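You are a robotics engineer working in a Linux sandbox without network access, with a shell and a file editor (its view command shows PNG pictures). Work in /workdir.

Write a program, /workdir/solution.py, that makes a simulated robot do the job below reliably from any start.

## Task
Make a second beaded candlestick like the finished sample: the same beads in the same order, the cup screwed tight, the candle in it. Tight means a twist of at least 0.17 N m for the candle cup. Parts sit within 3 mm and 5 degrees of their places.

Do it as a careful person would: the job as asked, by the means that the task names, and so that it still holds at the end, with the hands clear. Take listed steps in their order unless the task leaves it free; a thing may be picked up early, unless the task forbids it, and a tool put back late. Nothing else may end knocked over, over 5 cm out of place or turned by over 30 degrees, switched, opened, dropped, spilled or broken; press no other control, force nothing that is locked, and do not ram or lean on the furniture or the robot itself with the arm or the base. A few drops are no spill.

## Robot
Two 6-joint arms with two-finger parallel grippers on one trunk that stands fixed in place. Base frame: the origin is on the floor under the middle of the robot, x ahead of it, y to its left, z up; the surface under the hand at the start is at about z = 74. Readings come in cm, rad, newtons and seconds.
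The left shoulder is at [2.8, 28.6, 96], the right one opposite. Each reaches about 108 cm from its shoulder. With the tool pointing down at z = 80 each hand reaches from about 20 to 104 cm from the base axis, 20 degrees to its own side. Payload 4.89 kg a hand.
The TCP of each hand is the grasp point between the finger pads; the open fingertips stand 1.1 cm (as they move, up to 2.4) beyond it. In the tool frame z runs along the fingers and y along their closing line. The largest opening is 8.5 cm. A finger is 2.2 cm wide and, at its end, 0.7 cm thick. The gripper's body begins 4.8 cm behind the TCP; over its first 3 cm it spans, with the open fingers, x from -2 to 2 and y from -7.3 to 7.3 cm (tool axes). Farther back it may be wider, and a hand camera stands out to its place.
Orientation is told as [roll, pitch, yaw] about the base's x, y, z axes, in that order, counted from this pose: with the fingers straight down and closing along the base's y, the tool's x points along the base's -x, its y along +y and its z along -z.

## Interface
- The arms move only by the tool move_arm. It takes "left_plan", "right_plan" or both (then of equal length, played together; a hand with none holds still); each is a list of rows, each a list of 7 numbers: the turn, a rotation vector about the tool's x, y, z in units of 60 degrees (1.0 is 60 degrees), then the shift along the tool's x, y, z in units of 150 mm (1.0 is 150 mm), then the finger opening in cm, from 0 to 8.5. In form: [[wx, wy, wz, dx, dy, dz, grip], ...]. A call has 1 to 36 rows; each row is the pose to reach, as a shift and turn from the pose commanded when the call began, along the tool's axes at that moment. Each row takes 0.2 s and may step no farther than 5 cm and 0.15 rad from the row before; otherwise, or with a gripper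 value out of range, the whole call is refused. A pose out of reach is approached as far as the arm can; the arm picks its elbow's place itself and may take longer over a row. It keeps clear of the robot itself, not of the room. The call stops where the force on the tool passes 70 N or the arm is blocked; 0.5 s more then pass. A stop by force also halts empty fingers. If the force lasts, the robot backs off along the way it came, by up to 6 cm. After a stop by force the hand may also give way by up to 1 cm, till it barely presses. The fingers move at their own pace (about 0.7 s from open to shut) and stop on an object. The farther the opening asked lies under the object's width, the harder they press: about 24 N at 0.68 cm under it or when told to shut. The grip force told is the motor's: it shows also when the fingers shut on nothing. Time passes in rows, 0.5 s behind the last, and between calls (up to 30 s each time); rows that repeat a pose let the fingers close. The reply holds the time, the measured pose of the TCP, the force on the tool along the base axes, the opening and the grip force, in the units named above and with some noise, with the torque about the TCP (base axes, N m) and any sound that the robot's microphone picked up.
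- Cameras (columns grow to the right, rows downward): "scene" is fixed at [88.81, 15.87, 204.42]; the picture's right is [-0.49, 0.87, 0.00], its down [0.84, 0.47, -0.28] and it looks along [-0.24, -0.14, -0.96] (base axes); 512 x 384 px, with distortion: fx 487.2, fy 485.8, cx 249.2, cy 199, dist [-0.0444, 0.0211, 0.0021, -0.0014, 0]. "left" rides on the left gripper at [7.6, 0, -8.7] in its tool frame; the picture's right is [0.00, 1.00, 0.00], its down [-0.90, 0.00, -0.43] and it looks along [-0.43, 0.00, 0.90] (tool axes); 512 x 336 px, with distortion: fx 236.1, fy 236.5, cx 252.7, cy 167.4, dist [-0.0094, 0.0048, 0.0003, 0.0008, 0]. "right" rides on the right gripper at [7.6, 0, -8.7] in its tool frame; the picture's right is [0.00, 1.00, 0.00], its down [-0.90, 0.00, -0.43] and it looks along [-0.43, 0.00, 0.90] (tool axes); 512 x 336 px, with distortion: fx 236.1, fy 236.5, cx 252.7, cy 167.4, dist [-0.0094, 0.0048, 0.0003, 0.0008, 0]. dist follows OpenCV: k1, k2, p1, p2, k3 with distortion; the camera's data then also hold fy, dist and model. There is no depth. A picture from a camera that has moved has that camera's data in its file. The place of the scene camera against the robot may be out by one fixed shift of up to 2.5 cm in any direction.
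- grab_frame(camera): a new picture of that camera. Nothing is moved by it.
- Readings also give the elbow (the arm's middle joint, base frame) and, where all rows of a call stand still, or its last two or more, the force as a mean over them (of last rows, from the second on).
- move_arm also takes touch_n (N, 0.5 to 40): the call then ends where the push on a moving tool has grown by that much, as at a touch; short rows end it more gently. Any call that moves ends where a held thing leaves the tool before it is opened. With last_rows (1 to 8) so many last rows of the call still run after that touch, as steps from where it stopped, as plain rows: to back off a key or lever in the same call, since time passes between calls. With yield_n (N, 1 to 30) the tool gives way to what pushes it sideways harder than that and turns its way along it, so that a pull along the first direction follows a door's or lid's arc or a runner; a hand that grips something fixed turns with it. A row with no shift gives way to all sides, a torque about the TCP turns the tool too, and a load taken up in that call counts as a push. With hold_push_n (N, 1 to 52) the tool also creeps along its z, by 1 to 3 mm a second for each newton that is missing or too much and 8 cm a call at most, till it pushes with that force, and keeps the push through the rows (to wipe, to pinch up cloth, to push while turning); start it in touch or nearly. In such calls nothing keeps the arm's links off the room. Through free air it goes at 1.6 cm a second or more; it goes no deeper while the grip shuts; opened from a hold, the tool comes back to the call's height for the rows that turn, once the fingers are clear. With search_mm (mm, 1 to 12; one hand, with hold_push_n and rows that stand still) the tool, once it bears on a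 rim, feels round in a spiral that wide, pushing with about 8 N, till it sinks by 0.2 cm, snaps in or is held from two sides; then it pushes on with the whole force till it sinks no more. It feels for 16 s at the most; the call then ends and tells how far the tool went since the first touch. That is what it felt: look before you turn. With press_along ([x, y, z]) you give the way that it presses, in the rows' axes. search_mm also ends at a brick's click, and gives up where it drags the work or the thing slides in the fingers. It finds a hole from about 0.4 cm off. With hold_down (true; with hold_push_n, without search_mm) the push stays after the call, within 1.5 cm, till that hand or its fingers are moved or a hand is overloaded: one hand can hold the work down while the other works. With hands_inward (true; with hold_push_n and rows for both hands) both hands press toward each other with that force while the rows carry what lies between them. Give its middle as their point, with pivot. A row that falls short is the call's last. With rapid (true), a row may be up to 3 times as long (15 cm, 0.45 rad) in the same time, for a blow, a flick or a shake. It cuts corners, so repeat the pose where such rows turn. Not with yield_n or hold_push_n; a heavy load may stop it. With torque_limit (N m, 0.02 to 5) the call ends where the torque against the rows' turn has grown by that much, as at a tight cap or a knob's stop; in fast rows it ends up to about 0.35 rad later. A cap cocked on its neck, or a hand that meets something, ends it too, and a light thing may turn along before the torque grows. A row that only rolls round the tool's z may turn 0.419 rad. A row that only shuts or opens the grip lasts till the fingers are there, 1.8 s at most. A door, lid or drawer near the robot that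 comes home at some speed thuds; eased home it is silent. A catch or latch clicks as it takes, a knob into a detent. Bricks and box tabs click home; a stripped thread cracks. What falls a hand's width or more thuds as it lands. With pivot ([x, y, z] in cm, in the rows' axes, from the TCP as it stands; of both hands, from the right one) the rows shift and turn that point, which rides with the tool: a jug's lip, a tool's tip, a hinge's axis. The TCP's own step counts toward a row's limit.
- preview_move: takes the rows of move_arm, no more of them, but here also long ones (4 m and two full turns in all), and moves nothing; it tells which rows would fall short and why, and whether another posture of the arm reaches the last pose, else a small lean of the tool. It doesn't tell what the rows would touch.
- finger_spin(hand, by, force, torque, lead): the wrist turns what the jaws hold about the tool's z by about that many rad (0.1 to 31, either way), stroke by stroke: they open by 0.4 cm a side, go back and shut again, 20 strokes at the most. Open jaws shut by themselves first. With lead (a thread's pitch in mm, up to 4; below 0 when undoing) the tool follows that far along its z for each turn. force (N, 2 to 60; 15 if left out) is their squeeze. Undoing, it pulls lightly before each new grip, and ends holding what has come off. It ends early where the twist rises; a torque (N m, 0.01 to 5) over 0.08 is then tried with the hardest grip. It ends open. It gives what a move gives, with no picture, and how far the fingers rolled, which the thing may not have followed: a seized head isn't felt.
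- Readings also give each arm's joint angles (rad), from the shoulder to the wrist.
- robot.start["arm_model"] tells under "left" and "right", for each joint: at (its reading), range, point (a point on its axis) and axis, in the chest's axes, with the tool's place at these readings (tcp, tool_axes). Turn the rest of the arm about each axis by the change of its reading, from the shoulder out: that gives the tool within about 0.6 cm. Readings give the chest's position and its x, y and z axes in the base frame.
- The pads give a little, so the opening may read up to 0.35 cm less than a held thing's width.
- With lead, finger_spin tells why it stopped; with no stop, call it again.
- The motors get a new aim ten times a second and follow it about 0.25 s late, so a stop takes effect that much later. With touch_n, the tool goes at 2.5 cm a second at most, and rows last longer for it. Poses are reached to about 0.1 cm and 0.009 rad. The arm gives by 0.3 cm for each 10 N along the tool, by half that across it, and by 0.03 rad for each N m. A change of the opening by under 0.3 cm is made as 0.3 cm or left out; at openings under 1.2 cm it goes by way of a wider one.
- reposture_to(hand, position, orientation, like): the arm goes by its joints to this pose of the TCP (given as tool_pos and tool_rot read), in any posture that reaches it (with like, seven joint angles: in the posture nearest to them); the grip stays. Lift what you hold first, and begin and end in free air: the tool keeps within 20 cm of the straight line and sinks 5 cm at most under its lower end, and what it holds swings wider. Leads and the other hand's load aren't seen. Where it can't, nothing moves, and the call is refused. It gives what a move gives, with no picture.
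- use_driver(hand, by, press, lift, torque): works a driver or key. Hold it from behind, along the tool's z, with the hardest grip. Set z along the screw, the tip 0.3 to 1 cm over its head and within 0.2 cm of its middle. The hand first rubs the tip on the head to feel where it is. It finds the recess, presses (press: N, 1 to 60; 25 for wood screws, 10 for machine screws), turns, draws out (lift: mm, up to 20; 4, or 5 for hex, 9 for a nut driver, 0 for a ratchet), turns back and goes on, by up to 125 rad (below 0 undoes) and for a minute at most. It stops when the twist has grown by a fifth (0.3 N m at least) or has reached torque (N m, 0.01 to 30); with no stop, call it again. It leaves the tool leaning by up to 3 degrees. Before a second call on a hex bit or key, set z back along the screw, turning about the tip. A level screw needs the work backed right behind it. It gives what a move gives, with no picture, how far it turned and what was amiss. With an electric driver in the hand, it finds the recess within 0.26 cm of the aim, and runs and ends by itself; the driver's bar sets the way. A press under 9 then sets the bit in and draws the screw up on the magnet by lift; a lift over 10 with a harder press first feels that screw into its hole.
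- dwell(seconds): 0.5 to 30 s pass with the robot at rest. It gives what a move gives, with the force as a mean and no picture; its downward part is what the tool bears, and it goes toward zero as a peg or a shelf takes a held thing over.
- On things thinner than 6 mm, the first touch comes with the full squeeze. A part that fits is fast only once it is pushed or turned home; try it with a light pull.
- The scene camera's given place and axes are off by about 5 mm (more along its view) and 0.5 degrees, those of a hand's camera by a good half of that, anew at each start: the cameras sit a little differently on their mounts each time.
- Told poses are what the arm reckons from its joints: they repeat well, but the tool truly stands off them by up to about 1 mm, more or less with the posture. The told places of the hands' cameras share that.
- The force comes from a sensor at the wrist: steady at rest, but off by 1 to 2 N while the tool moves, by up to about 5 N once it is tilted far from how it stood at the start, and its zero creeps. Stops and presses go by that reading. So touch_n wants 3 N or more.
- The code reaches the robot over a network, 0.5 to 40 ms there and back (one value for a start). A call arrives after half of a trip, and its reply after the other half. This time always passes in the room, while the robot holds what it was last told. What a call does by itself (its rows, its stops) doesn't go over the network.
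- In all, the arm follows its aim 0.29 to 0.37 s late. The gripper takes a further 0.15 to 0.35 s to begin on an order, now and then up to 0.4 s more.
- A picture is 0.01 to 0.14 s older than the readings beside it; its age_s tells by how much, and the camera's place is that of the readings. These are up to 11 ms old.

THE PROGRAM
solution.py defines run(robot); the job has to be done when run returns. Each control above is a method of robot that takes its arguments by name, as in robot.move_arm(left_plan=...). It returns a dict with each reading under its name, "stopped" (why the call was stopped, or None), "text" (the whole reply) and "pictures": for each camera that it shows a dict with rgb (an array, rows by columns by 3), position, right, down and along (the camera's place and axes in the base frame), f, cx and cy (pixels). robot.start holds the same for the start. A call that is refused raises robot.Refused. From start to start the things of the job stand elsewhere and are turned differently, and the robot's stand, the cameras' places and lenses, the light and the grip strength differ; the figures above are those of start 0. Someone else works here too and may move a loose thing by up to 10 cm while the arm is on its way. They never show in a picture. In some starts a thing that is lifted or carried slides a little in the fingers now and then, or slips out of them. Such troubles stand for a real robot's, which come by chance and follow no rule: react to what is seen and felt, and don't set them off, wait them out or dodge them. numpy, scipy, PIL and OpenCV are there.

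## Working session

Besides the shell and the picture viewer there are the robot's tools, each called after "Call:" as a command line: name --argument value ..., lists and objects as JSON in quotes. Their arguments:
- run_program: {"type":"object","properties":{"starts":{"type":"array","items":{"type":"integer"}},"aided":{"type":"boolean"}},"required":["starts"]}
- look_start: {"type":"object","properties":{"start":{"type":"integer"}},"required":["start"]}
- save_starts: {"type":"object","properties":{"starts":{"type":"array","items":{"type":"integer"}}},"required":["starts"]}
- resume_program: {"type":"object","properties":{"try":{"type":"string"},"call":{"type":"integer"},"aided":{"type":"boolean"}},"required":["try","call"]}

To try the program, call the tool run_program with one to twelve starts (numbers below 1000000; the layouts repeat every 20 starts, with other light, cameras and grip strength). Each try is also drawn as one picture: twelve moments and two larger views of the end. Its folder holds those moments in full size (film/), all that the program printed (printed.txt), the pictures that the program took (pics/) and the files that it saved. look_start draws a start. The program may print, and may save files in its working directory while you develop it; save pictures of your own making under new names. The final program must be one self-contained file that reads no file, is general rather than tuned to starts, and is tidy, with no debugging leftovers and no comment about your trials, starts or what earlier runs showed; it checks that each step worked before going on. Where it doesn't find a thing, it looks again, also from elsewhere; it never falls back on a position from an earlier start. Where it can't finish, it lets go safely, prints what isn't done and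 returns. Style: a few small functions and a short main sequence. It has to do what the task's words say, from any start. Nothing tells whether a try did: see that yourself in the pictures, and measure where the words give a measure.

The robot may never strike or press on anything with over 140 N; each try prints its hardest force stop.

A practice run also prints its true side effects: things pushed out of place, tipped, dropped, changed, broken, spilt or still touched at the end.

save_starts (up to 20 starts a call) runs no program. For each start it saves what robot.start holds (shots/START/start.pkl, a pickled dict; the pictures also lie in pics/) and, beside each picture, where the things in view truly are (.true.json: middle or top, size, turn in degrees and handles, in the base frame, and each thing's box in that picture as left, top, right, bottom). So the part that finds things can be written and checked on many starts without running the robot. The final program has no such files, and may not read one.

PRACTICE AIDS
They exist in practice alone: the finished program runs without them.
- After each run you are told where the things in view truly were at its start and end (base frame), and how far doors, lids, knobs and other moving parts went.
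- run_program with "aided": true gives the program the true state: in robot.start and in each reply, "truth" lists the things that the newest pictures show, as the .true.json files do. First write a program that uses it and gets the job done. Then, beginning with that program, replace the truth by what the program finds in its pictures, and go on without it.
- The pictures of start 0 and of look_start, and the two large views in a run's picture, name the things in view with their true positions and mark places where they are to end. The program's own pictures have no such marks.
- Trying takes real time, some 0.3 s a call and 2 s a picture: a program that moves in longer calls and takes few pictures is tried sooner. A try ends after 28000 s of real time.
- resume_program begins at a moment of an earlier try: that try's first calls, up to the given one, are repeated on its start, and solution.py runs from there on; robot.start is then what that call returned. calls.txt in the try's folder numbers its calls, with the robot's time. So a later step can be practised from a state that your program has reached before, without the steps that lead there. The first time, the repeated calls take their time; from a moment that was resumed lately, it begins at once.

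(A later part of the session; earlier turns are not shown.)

View /workdir/view/a.png

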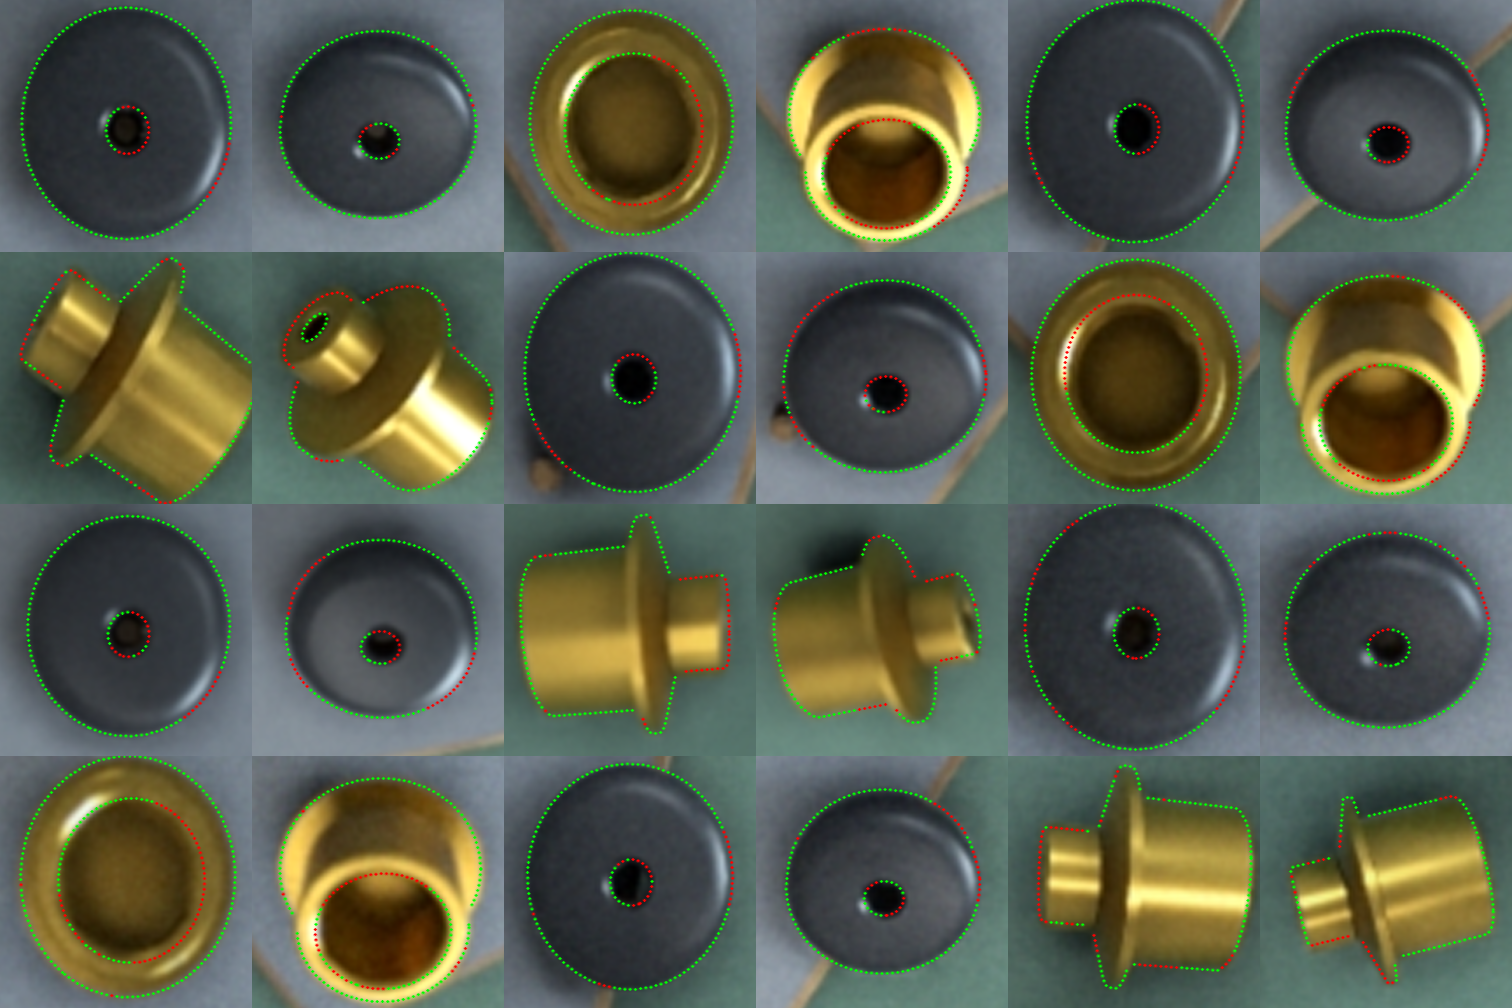

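```bash
cd /workdir && cat src/10_base.py src/15_things.py src/20_view.py
```

```text
from functools import cached_property, lru_cache

import cv2
import numpy as np
from numpy.linalg import norm
from scipy.spatial.transform import Rotation

UP = np.array([0.0, 0.0, 1.0])
TOOL_DOWN = np.diag([-1.0, 1.0, -1.0])
OPEN = 8.5
TABLE, BOARD, PEG = 74.0, 74.6, 75.3
SETTLE = 2                      # rows at rest before a picture


class Failed(Exception):
    """A step that could not be done."""


def unit(v):
    return v / (norm(v, axis=-1, keepdims=True) + 1e-12)


def turn(rotvec):
    return Rotation.from_rotvec(rotvec).as_matrix()


def rotvec(matrix):
    return Rotation.from_matrix(matrix).as_rotvec()


def dot(a, b):
    return (a * b).sum(-1)


def frame(axis):
    """A rotation whose z is the given axis."""
    x = unit(np.cross([0, 1, 0] if abs(axis[1]) < 0.9 else [1, 0, 0], axis))
    return np.stack([x, np.cross(axis, x), axis], 1)


def circle(count):
    angle = np.arange(count) * 2 * np.pi / count
    return np.stack([np.cos(angle), np.sin(angle), 0 * angle], 1)



# ---------------------------------------------------------------- things

class Thing:
    """A turned part. pieces are convex profiles of (radius, height), holes the rims of its bores."""

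    def __init__(self, name, colour, pieces, holes=(), rests=(0,), width=None, grip_level=None):
        self.name, self.colour, self.holes = name, colour, list(holes)
        self.pieces = [np.array(piece, float) for piece in pieces]
        profile = np.concatenate(self.pieces)
        self.radius, self.bottom, self.top = profile[:, 0].max(), profile[:, 1].min(), profile[:, 1].max()
        self.rests = rests                  # the tilts, in degrees, at which it comes to rest
        self.width = width or 2 * self.radius
        self.grip_level = grip_level        # how far down its axis the fingertips go; None: round its middle
        self.is_bead = name.endswith("bead")
        self.centre, self.axis = None, UP

    def depth(self, axis):
        """How far its lowest point lies under its centre."""
        radius, height = np.concatenate(self.pieces).T
        return (radius * norm(axis[:2]) - height * axis[2]).max()

    def balls(self):
        """Balls (x, y, z, radius) that cover it."""
        spare = max(0.0, self.top - self.radius / 2)
        return np.array([[*(self.centre + along * self.axis), self.radius] for along in np.linspace(-spare, spare, 5)])

    def cylinders(self):
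        """Upright cylinders (x, y, radius, top) that cover it."""
        if self.axis[2] < 0.9:
            return [(x, y, r, z + r) for x, y, z, r in self.balls()]
        return [(*self.centre[:2], piece[:, 0].max(), self.centre[2] + piece[:, 1].max()) for piece in self.pieces]


class Stick(Thing):
    """A candlestick's foot and rod with the parts that sit on it; its centre lies on the mat."""
    DOME, TIP = 2.35, 18.53

    def __init__(self, name):
        super().__init__(name, "yellow", [[(5.055, 0), (5.055, 1.37), (3, 2), (0.3, self.DOME)],
                                          [(0.28, self.DOME), (0.28, self.TIP - 0.1), (0.23, self.TIP)]])
        self.parts, self.level = [], self.DOME

    def seat(self, part):
        """Height of the part's centre when it goes on next."""
        return self.level + part.seat

    def add(self, part):
        pieces = [piece + (0, self.seat(part)) for piece in part.pieces]
        self.level += part.rise
        rod = [np.maximum(self.pieces[-1], (0, self.level))] if part.is_bead else []
        self.pieces = self.pieces[:None if self.parts and not self.parts[-1].is_bead else -1] + pieces + rod
        self.top = max(self.top, pieces[-1][:, 1].max())
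        self.parts.append(part)


def bead(colour, shape):
    height, half = {"disc": (1.3, [(1.893, 0.26), (1.85, 0.42), (1.72, 0.55), (1.54, 0.6)]),
                    "round": (2.5, [(1.435, 0), (1.41, 0.3), (1.31, 0.6), (1.13, 0.9), (0.84, 1.185)]),
                    "small": (1.9, [(1.138, 0), (1.115, 0.22), (1.05, 0.44), (0.93, 0.66), (0.73, 0.885)]),
                    "barrel": (2.6, [(1.212, 0), (1.19, 0.32), (1.12, 0.63), (1.01, 0.95), (0.85, 1.26)])}[shape]
    end = half[-1][1] - 0.03
    part = Thing(f"{colour} {shape} bead", colour, [half + [(r, -z) for r, z in half]], [(0.38, end), (0.38, -end)],
                 (0, 90))
    part.seat, part.rise = height / 2, height
    return part


def kit():
    """The beads that the kit holds, its cup and its candle. seat and rise tell how each stacks."""
    beads = [bead(*kind.split()) for kind in (
        "black disc", "white disc", "pink disc", "teal round", "purple round", "red round",
        "yellow small", "orange small", "green small", "white barrel")]
    cup = Thing("cup", "yellow", [[(0.75, -1.8), (0.8, -1.75), (0.8, -0.8)], [(0.8, -0.8), (1.9, -0.45), (1.9, -0.31)],
                                  [(1.44, -0.31), (1.44, 1.7), (1.36, 1.78)]], [(1.135, 1.74), (0.3, -1.8)],
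                (0, 102, 180), 2.88, 0.0)
    candle = Thing("candle", "cream", [[(1.05, -4.35), (1.05, 3.06), (0.3, 3.65)]], rests=(0, 90), grip_level=-0.5)
    cup.seat, cup.rise, candle.seat, candle.rise = 1.8, 1.65, 4.35, 8.7
    return beads, cup, candle


# ---------------------------------------------------------------- pictures

MAT_RGB = np.array([100, 133, 123], np.float32)
# red-green and green-blue tint, lightness, spread of the tints, spread of the lightness
COLOURS = {"mat": (-0.080, 0.026, -0.05, 0.014, 0.4), "beige": (0.010, 0.036, 0.3, 0.010, 0.35),
           "grey": (-0.025, -0.022, 0.05, 0.010, 0.25), "wood": (0.050, 0.055, 0.1, 0.020, 0.45),
           "black": (-0.022, -0.022, -0.75, 0.016, 0.3), "white": (-0.016, 0.000, 0.45, 0.010, 0.3),
           "cream": (-0.011, 0.039, 0.35, 0.009, 0.4), "yellow": (0.066, 0.200, -0.1, 0.040, 0.6),
           "orange": (0.180, 0.130, -0.1, 0.036, 0.5), "red": (0.290, -0.018, -0.3, 0.050, 0.5),
           "pink": (0.115, -0.068, 0.2, 0.026, 0.45), "purple": (0.078, -0.215, -0.15, 0.045, 0.5),
           "teal": (-0.245, -0.017, -0.15, 0.040, 0.5), "green": (-0.205, 0.125, -0.25, 0.040, 0.5)}


def mat_colour(rgb):
    """The mat's colour in a picture: the commonest of its greenish tints."""
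    small = cv2.resize(rgb, None, fx=0.25, fy=0.25, interpolation=cv2.INTER_AREA).reshape(-1, 3)
    tone = np.log((small + 2) / MAT_RGB)
    tint = tone[:, [0, 2]] - tone[:, 1:2]
    weight = np.exp(-20 * np.maximum(tint.sum(1), 0)) * (tone[:, 1] > -0.8)
    count = np.histogram2d(*tint.T, bins=40, range=[(-0.4, 0.4)] * 2, weights=weight)[0]
    peak = np.array(np.unravel_index(cv2.GaussianBlur(count, (0, 0), 1).argmax(), count.shape)) * 0.02 - 0.39
    near = (norm(tint - peak, axis=1) < 0.04) & (weight > 0)
    return np.median(small[near], 0) if near.mean() > 0.02 and abs(peak.sum()) < 0.2 else MAT_RGB


class View:
    """A picture, balanced on the mat, and its camera, whose right, down and along are the columns of axes."""

    def __init__(self, picture):
        rgb = np.asarray(picture["rgb"], np.float32)
        self.rgb = cv2.GaussianBlur(rgb * (MAT_RGB / mat_colour(rgb)), (0, 0), 0.5)
        self.eye = np.array(picture["position"], float)
        self.axes = np.array([picture["right"], picture["down"], picture["along"]], float).T
        self.focal = np.array([picture["f"], picture.get("fy", picture["f"])])
        self.middle = np.array([picture["cx"], picture["cy"]])
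        self.dist = np.array(picture.get("dist", np.zeros(5)), float)
        self.clear = np.pad(np.ones(np.subtract(rgb.shape[:2], 6), np.float32), 3)

    def remount(self, change):
        """Shift and turn the camera along its own axes."""
        self.eye, self.axes = self.eye + self.axes @ change[:3], self.axes @ turn(change[3:])

    def pixels(self, points):
        local = (points - self.eye) @ self.axes
        x, y = np.moveaxis(local[..., :2] / np.maximum(local[..., 2:], 0.5), -1, 0)
        k1, k2, p1, p2, k3 = self.dist
        r = np.minimum(x * x + y * y, 2.5)
        gain = 1 + r * (k1 + r * (k2 + r * k3)) + 2 * (p1 * y + p2 * x)
        return np.stack([x * gain + p2 * r, y * gain + p1 * r], -1) * self.focal + self.middle

    def cover(self, mask, points):
        """Blank the convex hull of the points in a mask."""
        hull = cv2.convexHull(self.pixels(points).round().astype(np.int32))
        cv2.polylines(cv2.fillConvexPoly(mask, hull, 0), [hull], True, 0, 3)

    @cached_property
    def likeness(self):
        """For each colour, how surely each pixel has it."""
        red, green, blue = cv2.split(self.rgb)
        total = red + green + blue + 30
        a, b, light = (red - green) / total, (green - blue) / total, np.log(total / 386)
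        odds = {name: (1 + (((a - a0) ** 2 + (b - b0) ** 2) / tint ** 2 + ((light - light0) / shade) ** 2) / 8) ** -5
                / (tint * shade) for name, (a0, b0, light0, tint, shade) in COLOURS.items()}
        total = sum(odds.values())
        return {name: odd / total for name, odd in odds.items()}

    def at(self, image, points):
        return sample(image, self.pixels(points))


def sample(image, pixels):
    """Values of an image between its pixels; zero outside."""
    rows = np.ascontiguousarray(pixels, np.float32).reshape(-1, pixels.shape[-2], 2)
    return cv2.remap(image, rows, None, cv2.INTER_LINEAR).reshape(pixels.shape[:-1] + image.shape[2:])
```

```bash
cd /workdir && cat src/30_see.py src/40_arm.py
```

```text
# ---------------------------------------------------------------- finding and measuring

RING = circle(40)


def leaning(tilts, count=24):
    """Directions all round, at each of the tilts (degrees) from the vertical."""
    return [np.sin(tilt) * side + np.cos(tilt) * UP for tilt in np.radians(tilts)
            for side in circle(max(1, round(count * np.sin(tilt))))]


def surface(profile, centre, axis):
    profile = np.reshape(profile, (-1, 1, 2))
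    return centre + (profile[..., :1] * RING + profile[..., 1:] * UP).reshape(-1, 3) @ frame(axis).T


def outline(view, thing, centre, axis):
    """Points on the edges that a thing shows in a view, their outward normals, and which lie on a hole."""
    sight = view.eye - centre
    pieces = sorted(thing.pieces, key=lambda piece: abs(piece[:, 1].mean() - sight @ axis))
    holes = [(r, z) for r, z in thing.holes if np.sign(z) * unit(sight - z * axis) @ axis > 0.3]
    loops = [hull(view, surface(profile, centre, axis)) for profile in pieces + holes]
    found = []
    for index, (points, pixels, normals) in enumerate(loops):
        shown = np.ones(len(points), bool)
        covers = loops[:index] + ([] if isinstance(thing, Stick) else loops[index + 1:len(pieces)])
        for _, rim, outward in covers if index < len(pieces) else []:
            shown &= (pixels @ outward[::3].T - dot(rim, outward)[::3]).max(1) > 1.5
        found.append((points[shown], normals[shown], np.full(shown.sum(), index >= len(pieces))))
    return [np.concatenate(column) for column in zip(*found)]


def hull(view, cloud):
    """Evenly spaced points round a cloud as a view shows it, their pixels and their outward normals."""
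    flat = view.pixels(cloud)
    loop = cv2.convexHull(flat.astype(np.float32), returnPoints=False)[:, 0]
    loop = np.append(loop, loop[0])
    sides = np.diff(flat[loop], axis=0)
    length = np.append(0, np.cumsum(norm(sides, axis=1)))
    marks = np.arange(0, length[-1], max(1.5, length[-1] / 300))
    points = np.stack([np.interp(marks, length, column) for column in cloud[loop].T], 1)
    return points, view.pixels(points), unit(sides)[np.searchsorted(length, marks, "right") - 1, ::-1] * (1, -1)


def edges(view, colour, pixels, normals, holes, reach):
    """How far along each normal the likeliest edge lies, and how clear it is (0 to 1)."""
    offsets = np.arange(-reach - 1.25, reach + 1.26, 0.25)
    line = pixels[:, None] + offsets[:, None] * normals[:, None]
    strip = sum(sample(view.rgb, line + side * normals[:, None, ::-1] * (1, -1)) for side in (-1.2, -0.4, 0.4, 1.2)) / 4
    like = view.likeness[colour]
    colour_ends = (sample(like, line - 2 * normals[:, None]) - sample(like, line + 2 * normals[:, None]))[:, 3:-3]
    rows, offsets = np.arange(len(pixels)), offsets[3:-3]
    lighter = (strip[:, 6:] - strip[:, :-6]).sum(-1) > 0

    def peak(values, favour):
        slope = norm(values[:, 6:] - values[:, :-6], axis=-1) * (lighter | ~holes[:, None])
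        best = np.argmax((slope * favour)[:, 2:-2], 1) + 2
        before, here, after = (slope[rows, best + k] for k in (-2, 0, 2))
        shift = 0.25 * (before - after) / np.minimum(before - 2 * here + after, -1e-6)
        return offsets[best] + shift.clip(-0.5, 0.5), here * (np.abs(shift) < 1.5)

    rough, strength = peak(strip, np.exp(-0.5 * (offsets / reach) ** 2) * (0.3 + colour_ends.clip(0) * ~holes[:, None]))
    fine, _ = peak(strip ** 2.2, np.abs(offsets - rough[:, None]) < 0.9)
    return fine, np.minimum(strength / (6 + 0.07 * strip.mean((1, 2))), 1) ** 2


def misfit(view, thing, centre, axis, reach):
    """The outline's points in view, how their pixels move as they do, their errors and their weights."""
    points, normals, holes = outline(view, thing, centre, axis)
    pixels = view.pixels(points)
    shown = sample(view.clear, pixels) > 0.9
    shown[:1] |= not shown.any()
    points, normals, holes, pixels = points[shown], normals[shown], holes[shown], pixels[shown]
    error, clarity = edges(view, thing.colour, pixels, normals, holes, reach)
    slopes = dot(view.pixels(points + 0.001 * np.eye(3)[:, None]) - pixels, normals).T / 0.001
    return points, slopes, error, clarity / (1 + (3 * error / reach) ** 2) ** 2


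def fit(views, thing, spread, axis=None, reaches=(7, 6, 5, 4, 3, 2, 2, 2)):
    """Centre and axis that lay the outline on the views' edges. spread: how far x, y, z and the lean may be off."""
    centre, axis = thing.centre, thing.axis if axis is None else axis
    spread, moved = np.append(spread, spread[3]), np.zeros(5)
    sideways = frame(axis)[:, :2]
    for reach in reaches:
        prior = 1 / ((spread * reach / 2) ** 2 + moved ** 2 / 4)
        matrix, pull = np.diag(prior), -prior * moved
        for view in views:
            points, slopes, error, weight = misfit(view, thing, centre, axis, reach)
            rows = np.hstack([slopes, np.cross(points - centre, slopes) @ sideways])
            matrix, pull = matrix + rows.T * weight @ rows / 2, pull + rows.T @ (weight * error) / 2
        step = np.linalg.solve(matrix, pull)
        centre, axis, moved = centre + step[:3], turn(sideways @ step[3:]) @ axis, moved + step
    return centre, axis


def contrast(view, like, thing, centre, axis, shifts):
    """How well a thing's outline, moved by each of the shifts, encloses a patch of its colour (up to 1)."""
    points, normals, holes = outline(view, thing, centre, axis)
    pixels, normals = view.pixels(points[~holes]), normals[~holes]
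    inner, outer = pixels - 1.5 * normals, pixels + 2 * normals
    moves = (view.pixels(centre + shifts) - view.pixels(centre))[:, None]
    return (sample(like, inner + moves) - sample(like, outer + moves)).mean(1)


def grid(span, step):
    steps = np.arange(-span, span + step / 2, step)
    return np.stack(np.meshgrid(steps, steps, 0, indexing="ij"), -1)[:, :, 0]


def spot(view, thing, around, span, hidden=()):
    """Places (score, centre, axis) near a point where a view seems to show the thing at rest, the best first."""
    mask = view.clear.copy()
    for other in hidden:
        for piece in other.pieces:
            view.cover(mask, surface(piece, other.centre, other.axis))
    like = cv2.GaussianBlur(view.likeness[thing.colour] * mask, (0, 0), 0.8)
    plane = grid(span, 0.3) + (*around[:2], BOARD + 1)
    flat = view.at(like, plane)
    blobs = cv2.GaussianBlur(flat, (0, 0), thing.radius * 2) - cv2.GaussianBlur(flat, (0, 0), thing.radius * 4)
    peaks = (blobs == cv2.dilate(blobs, np.ones((7, 7)))) & (blobs > 0.08)
    shifts = grid(max(0.8, min(thing.top, 3) / 2 + thing.radius / 4), 0.15).reshape(-1, 3)
    shape = Thing(thing.name, thing.colour, thing.pieces[:1]) if isinstance(thing, Stick) else thing
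    places = []
    for peak in plane[peaks][np.argsort(-blobs[peaks])[:5]]:
        trials = []
        for axis in leaning(thing.rests, 6 if thing.is_bead else 24):
            height = TABLE if isinstance(thing, Stick) else (TABLE + BOARD) / 2 + thing.depth(axis)
            seen = max(height, peak[2])
            centre = view.eye + (peak - view.eye) * (seen - view.eye[2]) / (peak[2] - view.eye[2])
            centre[2] = height
            scores = contrast(view, like, shape, centre, axis, shifts) - 0.05 * (axis[2] < 1)
            trials.append((scores.max(), centre + shifts[scores.argmax()], axis))
        places.append(max(trials, key=lambda trial: trial[0]))
    return sorted(places, key=lambda place: -place[0])


def borne_out(view, thing):
    """The share of a thing's outline that lies on edges of the view."""
    weights = misfit(view, thing, thing.centre, thing.axis, 3)[3]
    return weights.sum() / max(len(weights), 15)


def measure(views, thing, spread):
    """Set a thing's centre and axis to what suits the views best, whichever way it leans."""
    def evidence(centre, axis, reach=3):
        return sum((misfit(view, thing, centre, axis, reach)[3] - 0.35).sum() for view in views)

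    first = fit(views, thing, spread)
    others = leaning(range(0, max(thing.rests) + 1, 15))
    others.sort(key=lambda axis: -evidence(first[0], axis, 6))
    poses = [fit(views, thing, (*spread[:3], 0.2), axis) for axis in [UP] + others[:4]]
    best = max(poses, key=lambda pose: evidence(*pose))
    thing.centre, thing.axis = best if evidence(*best) > evidence(*first) + 4 else first
    if thing.is_bead and thing.axis[2] < 0:
        thing.axis = -thing.axis


def calibrate(views, stick):
    """The error of a hand camera's mount, from views of the stick out of different poses."""
    total = np.zeros(9)
    prior = 1 / np.array([0.3] * 3 + [0.007] * 3 + [2, 2, 0.01]) ** 2
    for reach in (9, 9, 7, 7, 5, 4, 3, 2.5, 2, 2, 2):
        matrix, pull = np.diag(prior), -prior * total
        for view in views:
            points, slopes, error, weight = misfit(view, stick, stick.centre, UP, reach)
            rows = np.hstack([-slopes @ view.axes, -np.cross(points - view.eye, slopes) @ view.axes, slopes])
            matrix, pull = matrix + rows.T * weight @ rows, pull + rows.T @ (weight * error)
        step = np.linalg.solve(matrix, pull)
        total, stick.centre = total + step, stick.centre + step[6:]
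        for view in views:
            view.remount(step[:6])
    return total[:6]


def shown_at(views, part, centre):
    """How well the best of the views shows an upright part at a place (up to 1), by its colour and its width."""
    scores = []
    for view in views:
        toward = unit((view.eye - centre) * (1, 1, 0))
        side, like = np.cross(UP, toward), view.likeness[part.colour] * view.clear
        face = [centre + 0.45 * part.width * (np.cos(a) * toward + np.sin(a) * side) + UP * up * part.top
                for a in np.linspace(-1, 1, 7) for up in (0, 0.25, 0.5)]
        flanks = [centre + side * s * (part.width / 2 + 0.35) for s in (-1, 1)]
        scores.append(view.at(like, np.array(face)).mean() - 0.4 * view.at(like, np.array(flanks)).mean())
    return max(scores)


def read_beads(views, centre, beads):
    """The full stack of beads, from the foot up, that suits the views best; None if they leave a bead in doubt."""
    @lru_cache(maxsize=None)
    def score(part, level):
        return shown_at(views, part, centre + UP * (level + part.seat))

    stacks, full = [(0.0, 1.0, Stick.DOME, [])], []
    while stacks:
        stacks = [(total + part.rise * score(part, level), min(least, score(part, level)),
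                   round(level + part.rise, 2), parts + [part])
                  for total, least, level, parts in stacks for part in beads if part not in parts]
        stacks.sort(key=lambda stack: -stack[0] / (stack[2] - Stick.DOME))
        full += [stack for stack in stacks if 0.4 < Stick.TIP - stack[2] <= 1.5]
        stacks = [stack for stack in stacks if Stick.TIP - stack[2] > 1.5][:10]
    _, least, _, parts = max(full, key=lambda stack: stack[0], default=(0, 0, 0, None))
    return parts if least > 0.25 else None

# ---------------------------------------------------------------- arms

def finger_reach(opening):
    """How far the fingertips stand beyond the TCP; they swing on an arc."""
    return 1.1 + 5.7 * (np.sqrt(1 - (opening / 11.43 - 0.1045) ** 2) - 0.768)


def hand_balls(opening):
    """Balls (x, y, z, radius) in the tool frame that cover the hand; the first twelve are the fingers."""
    half, tip = opening / 2, finger_reach(opening)
    fingers = [(x, s * (half + r), tip - back, r + 0.1) for s in (-1, 1) for x in (-0.6, 0.6)
               for back, r in ((0.5, 0.4), (1.5, 0.65), (2.8, 0.7))]
    links = [(0, s * y, z, r) for s in (-1, 1)
             for y, z, r in ((half + 1.8, tip - 5, 1.6), (half / 2 + 4, -4.6, 1.9), (5.2, -7, 2.1), (2, -7.6, 2.4))]
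    wrist = [(0, 0, z, 4.2) for z in (-12, -16, -20, -24, -27.5)]
    return np.array(fingers + links + wrist + [(8.3, 0, -10, 2.1), (5.5, 0, -11.6, 1), (-4, 0, -10, 2.7)])


def gap_to(balls, obstacles):
    """Least gap between balls (..., n, 4) and upright cylinders (x, y, radius, top)."""
    side = norm(balls[..., None, :2] - obstacles[:, :2], axis=-1) - obstacles[:, 2]
    over = balls[..., 2:3] - obstacles[:, 3]
    gap = np.hypot(np.maximum(side, 0), np.maximum(over, 0)) + np.minimum(np.maximum(side, over), 0)
    return (gap - balls[..., 3:]).min((-1, -2))


class Arm:
    """Kinematics, clearance and moves of one arm. pos and rot are the pose that it was last told."""

    def __init__(self, robot, name):
        self.robot, self.name, self.side = robot, name, 1 if name == "left" else -1
        model = robot.start["arm_model"][name]
        point = np.array(model["point"] + [model["tcp"]]) + robot.start["chest position"]
        self.base, self.limits = point[0], np.array(model["range"])[[0, 1, 3, 4, 5, 6]]
        self.across = (point[[1, 4, 5]] - point[0]) @ model["axis"][1]
        self.upper, self.fore = norm(np.cross(point[[3, 4]] - point[[1, 3]], model["axis"][1]), axis=1)
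        self.knuckle, self.tool = np.abs(np.array(model["axis"][5:]) @ (point[7] - point[5]))
        self.opening, self.load = OPEN, np.zeros((0, 4))
        self.take(robot.start, stopped=True)

    def take(self, reply, stopped):
        """Note a reply. After a stop the arm's aim is where it stands."""
        self.reply = reply
        pos = np.array(reply[self.name + "_tool_pos"], float)
        rot = Rotation.from_euler("xyz", reply[self.name + "_tool_rot"]).as_matrix() @ TOOL_DOWN
        self.measured = pos, rot
        share = 1 if stopped else 0.15
        if stopped:
            self.pos, self.rot = pos, rot
        self.pos = self.pos + share * (pos - self.pos)
        self.rot = turn(share * rotvec(rot @ self.rot.T)) @ self.rot

    def reading(self, what):
        return np.array(self.reply[f"{self.name}_{what}"])

    def joints(self, pos, rot):
        """Joint angles for tool poses, with the elbow up; NaN where out of reach or near a limit."""
        x, z = rot[..., 0], rot[..., 2]
        wrist = pos - self.tool * z - self.base
        with np.errstate(invalid="ignore"):
            azimuth = np.arctan2(wrist[..., 1], wrist[..., 0]) - np.arcsin(self.across[2] / norm(wrist[..., :2], axis=-1))
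            out = np.stack([np.cos(azimuth), np.sin(azimuth), 0 * azimuth], -1)
            across = np.cross(UP, out)
            knuckle = unit(np.cross(z, across))
            wrist = wrist - self.knuckle * knuckle
            far, high = dot(wrist, out), wrist[..., 2]
            elbow = np.arccos((far ** 2 + high ** 2 - self.upper ** 2 - self.fore ** 2) / (2 * self.upper * self.fore))
        shoulder = np.arctan2(far, high) - np.arctan2(self.fore * np.sin(elbow), self.upper + self.fore * np.cos(elbow))
        q = np.stack([-self.side * azimuth, shoulder, elbow,
                      shoulder + elbow + np.arctan2(knuckle[..., 2], dot(knuckle, out)),
                      np.arccos(np.clip(-self.side * dot(z, across), -1, 1)),
                      -self.side * np.arctan2(dot(np.cross(x, knuckle), z), -dot(x, knuckle))], -1)
        good = ((q > self.limits[:, 0] + 0.08) & (q < self.limits[:, 1] - 0.08)).all(-1)
        return np.where((good & (elbow > 0.2) & (np.sin(q[..., 4]) > 0.35))[..., None], q, np.nan)

    def links(self, q):
        """Tool positions, tool rotations and balls that cover the arm, for rows of joint angles."""
        q = q.T[..., None]
        out = np.concatenate([np.cos(q[0]), -self.side * np.sin(q[0]), 0 * q[0]], 1)
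        across = np.cross(UP, out)

        def leaning(angle):
            return np.sin(angle) * out + np.cos(angle) * UP

        elbow = self.base + self.upper * leaning(q[1])
        wrist = elbow + self.fore * leaning(q[1] + q[2])
        knuckle = leaning(q[1] + q[2] - q[3] + np.pi / 2)
        z = np.sin(q[4]) * np.cross(across, knuckle) - self.side * np.cos(q[4]) * across
        x = -np.cos(q[5]) * knuckle + self.side * np.sin(q[5]) * np.cross(z, knuckle)
        upper, fore, hand = (across * a for a in self.across)
        centres = [self.base + upper + t * (elbow - self.base) for t in (0.5, 0.75, 1)]
        centres += [elbow + fore + t * (wrist - elbow) for t in np.linspace(0, 1, 8)]
        centres += [wrist + fore + t * (hand - fore) for t in (-0.25, 0.5)]
        centres += [wrist + hand + t * knuckle for t in (-2, 2, 6)]
        radii = np.broadcast_to(np.array([7] * 4 + [5] * 8 + [4.4] * 4)[:, None], (len(x), 16, 1))
        return (wrist + hand + self.knuckle * knuckle + self.tool * z, np.stack([x, np.cross(z, x), z], -1),
                np.concatenate([np.stack(centres, 1), radii], -1))

    def clearance(self, q, obstacles, opening=None):
        """Least gap of arm, hand and load to the obstacles; behind the fingers also to the table and the trunk."""
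        pos, rot, arm = self.links(q)
        local = np.concatenate([self.load, hand_balls(self.opening if opening is None else opening)])
        hand = np.repeat(local[None], len(q), 0)
        hand[..., :3] = pos[:, None] + local[:, :3] @ rot.transpose(0, 2, 1)
        balls = np.concatenate([hand, arm], 1)
        body = balls[:, len(self.load) + 12:]
        floor = (body[..., 2] - body[..., 3]).min(1) - TABLE - 1.0
        trunk = (np.maximum(hand[..., 0] - 23, hand[..., 2] - 92) - hand[..., 3]).min(1)
        return np.minimum(gap_to(balls, obstacles), np.minimum(floor, trunk))

    def rate(self, pos, rot, obstacles, opening=None, margin=1.0):
        """Cost of each pose, from the way there and the lack of room; infinite if it can't be taken."""
        q = self.joints(pos, rot)
        cost, good = np.full(len(q), np.inf), np.isfinite(q[:, 0])
        if good.any():
            gap = self.clearance(q[good], obstacles, opening)
            cramped = np.maximum(0, 1 - gap / (margin + 2)) + np.maximum(0, 0.5 - q[good, 2])
            way = np.abs(q[good] - self.angles()).max(1)
            cost[good] = np.where(gap > margin, 0.3 * way + cramped + 0.1 * np.abs(q[good, 5]), np.inf)
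        return cost

    def angles(self):
        return self.reading("joint angles")[[0, 1, 3, 4, 5, 6]]

    def follow(self, positions, rotations, **options):
        """Go through the poses, one for each row. Tells whether the last one was reached without a stop."""
        while len(positions):
            turns = rotvec(self.rot.T @ rotations[:36])
            count = np.argmax(np.append(norm(turns, axis=1) > 2.9, True))
            rows = [[*(w / np.radians(60)), *((p - self.pos) @ self.rot / 15), self.opening]
                    for w, p in zip(turns[:count], positions)]
            reply = self.robot.move_arm(**{self.name + "_plan": np.array(rows).tolist()}, **options)
            self.pos, self.rot = positions[count - 1], rotations[count - 1]
            stopped = bool(reply["stopped"]) or norm(reply[self.name + "_tool_pos"] - self.pos) > 0.6
            self.take(reply, stopped)
            if stopped:
                return False
            positions, rotations = positions[count:], rotations[count:]
        return True

    def line(self, pos, rot=None, step=2.5, hold=0, **options):
        """Move the TCP straight, in rows of at most step."""
        swing = np.zeros(3) if rot is None else rotvec(rot @ self.rot.T)
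        count = int(max(norm(pos - self.pos) / step, norm(swing) / 0.12)) + 1
        share = np.minimum(np.arange(1, count + hold + 1) / count, 1)[:, None]
        return self.follow(self.pos + share * (pos - self.pos), turn(share * swing) @ self.rot, **options)

    def grip(self, opening):
        self.opening = opening
        self.line(self.pos)
        return float(self.reading("grip_width"))

    def route(self, goal, obstacles):
        """Joint angles, row by row, of the shortest clear way, raised at either end as far as needed."""
        start = self.joints(self.pos, self.rot)
        start = start if np.isfinite(start[0]) else self.angles()
        ends = np.array([start, goal])
        span = norm((self.links(ends)[0] - self.base)[:, :2], axis=1) - self.knuckle
        raised = np.array([0, -1, 0, -1, 0, 0]) / span[:, None]
        best, best_gap = None, -np.inf
        wanted = min(2.0, self.clearance(ends, obstacles).min() - 0.1)
        lifts = (0, 4, 9, 15, 23, 33)
        for first, last in sorted(((a, b) for a in lifts for b in lifts), key=sum):
            corners = [start, start + first * raised[0], goal + last * raised[1], goal]
            path = np.concatenate([np.linspace(a, b, 60) for a, b in zip(corners, corners[1:])])
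            pos, rot, _ = self.links(path)
            steps = np.maximum(norm(np.diff(pos, axis=0), axis=1) / 4.2,
                               norm(rotvec(rot[1:] @ rot[:-1].transpose(0, 2, 1)), axis=1) / 0.135)
            done = np.append(0, np.cumsum(steps + 1e-9))
            pace = np.repeat([0.4] + [1.0] * int(done[-1]) + [0.6, 0.2], 2)
            marks = done[-1] * np.cumsum(pace) / pace.sum()
            path = np.stack([np.interp(marks, done, angle) for angle in path.T], 1)
            gap = self.clearance(path, obstacles).min()
            if gap > best_gap:
                best, best_gap = path[1::2], gap
            if gap >= wanted:
                break
        if best_gap < min(wanted, 0.5):
            raise Failed(f"no clear way for the {self.name} arm")
        return best

    def travel(self, pos, rot, obstacles, opening=None):
        """Go to a pose through free air."""
        goal = self.joints(pos, rot)
        if not np.isfinite(goal[0]):
            raise Failed(f"a pose is out of the {self.name} arm's reach")
        self.opening = self.opening if opening is None else opening
        path = np.concatenate([self.route(goal, obstacles), [goal] * SETTLE])
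        if not self.follow(*self.links(path)[:2]):
            raise Failed(f"the {self.name} arm was stopped on its way")
```

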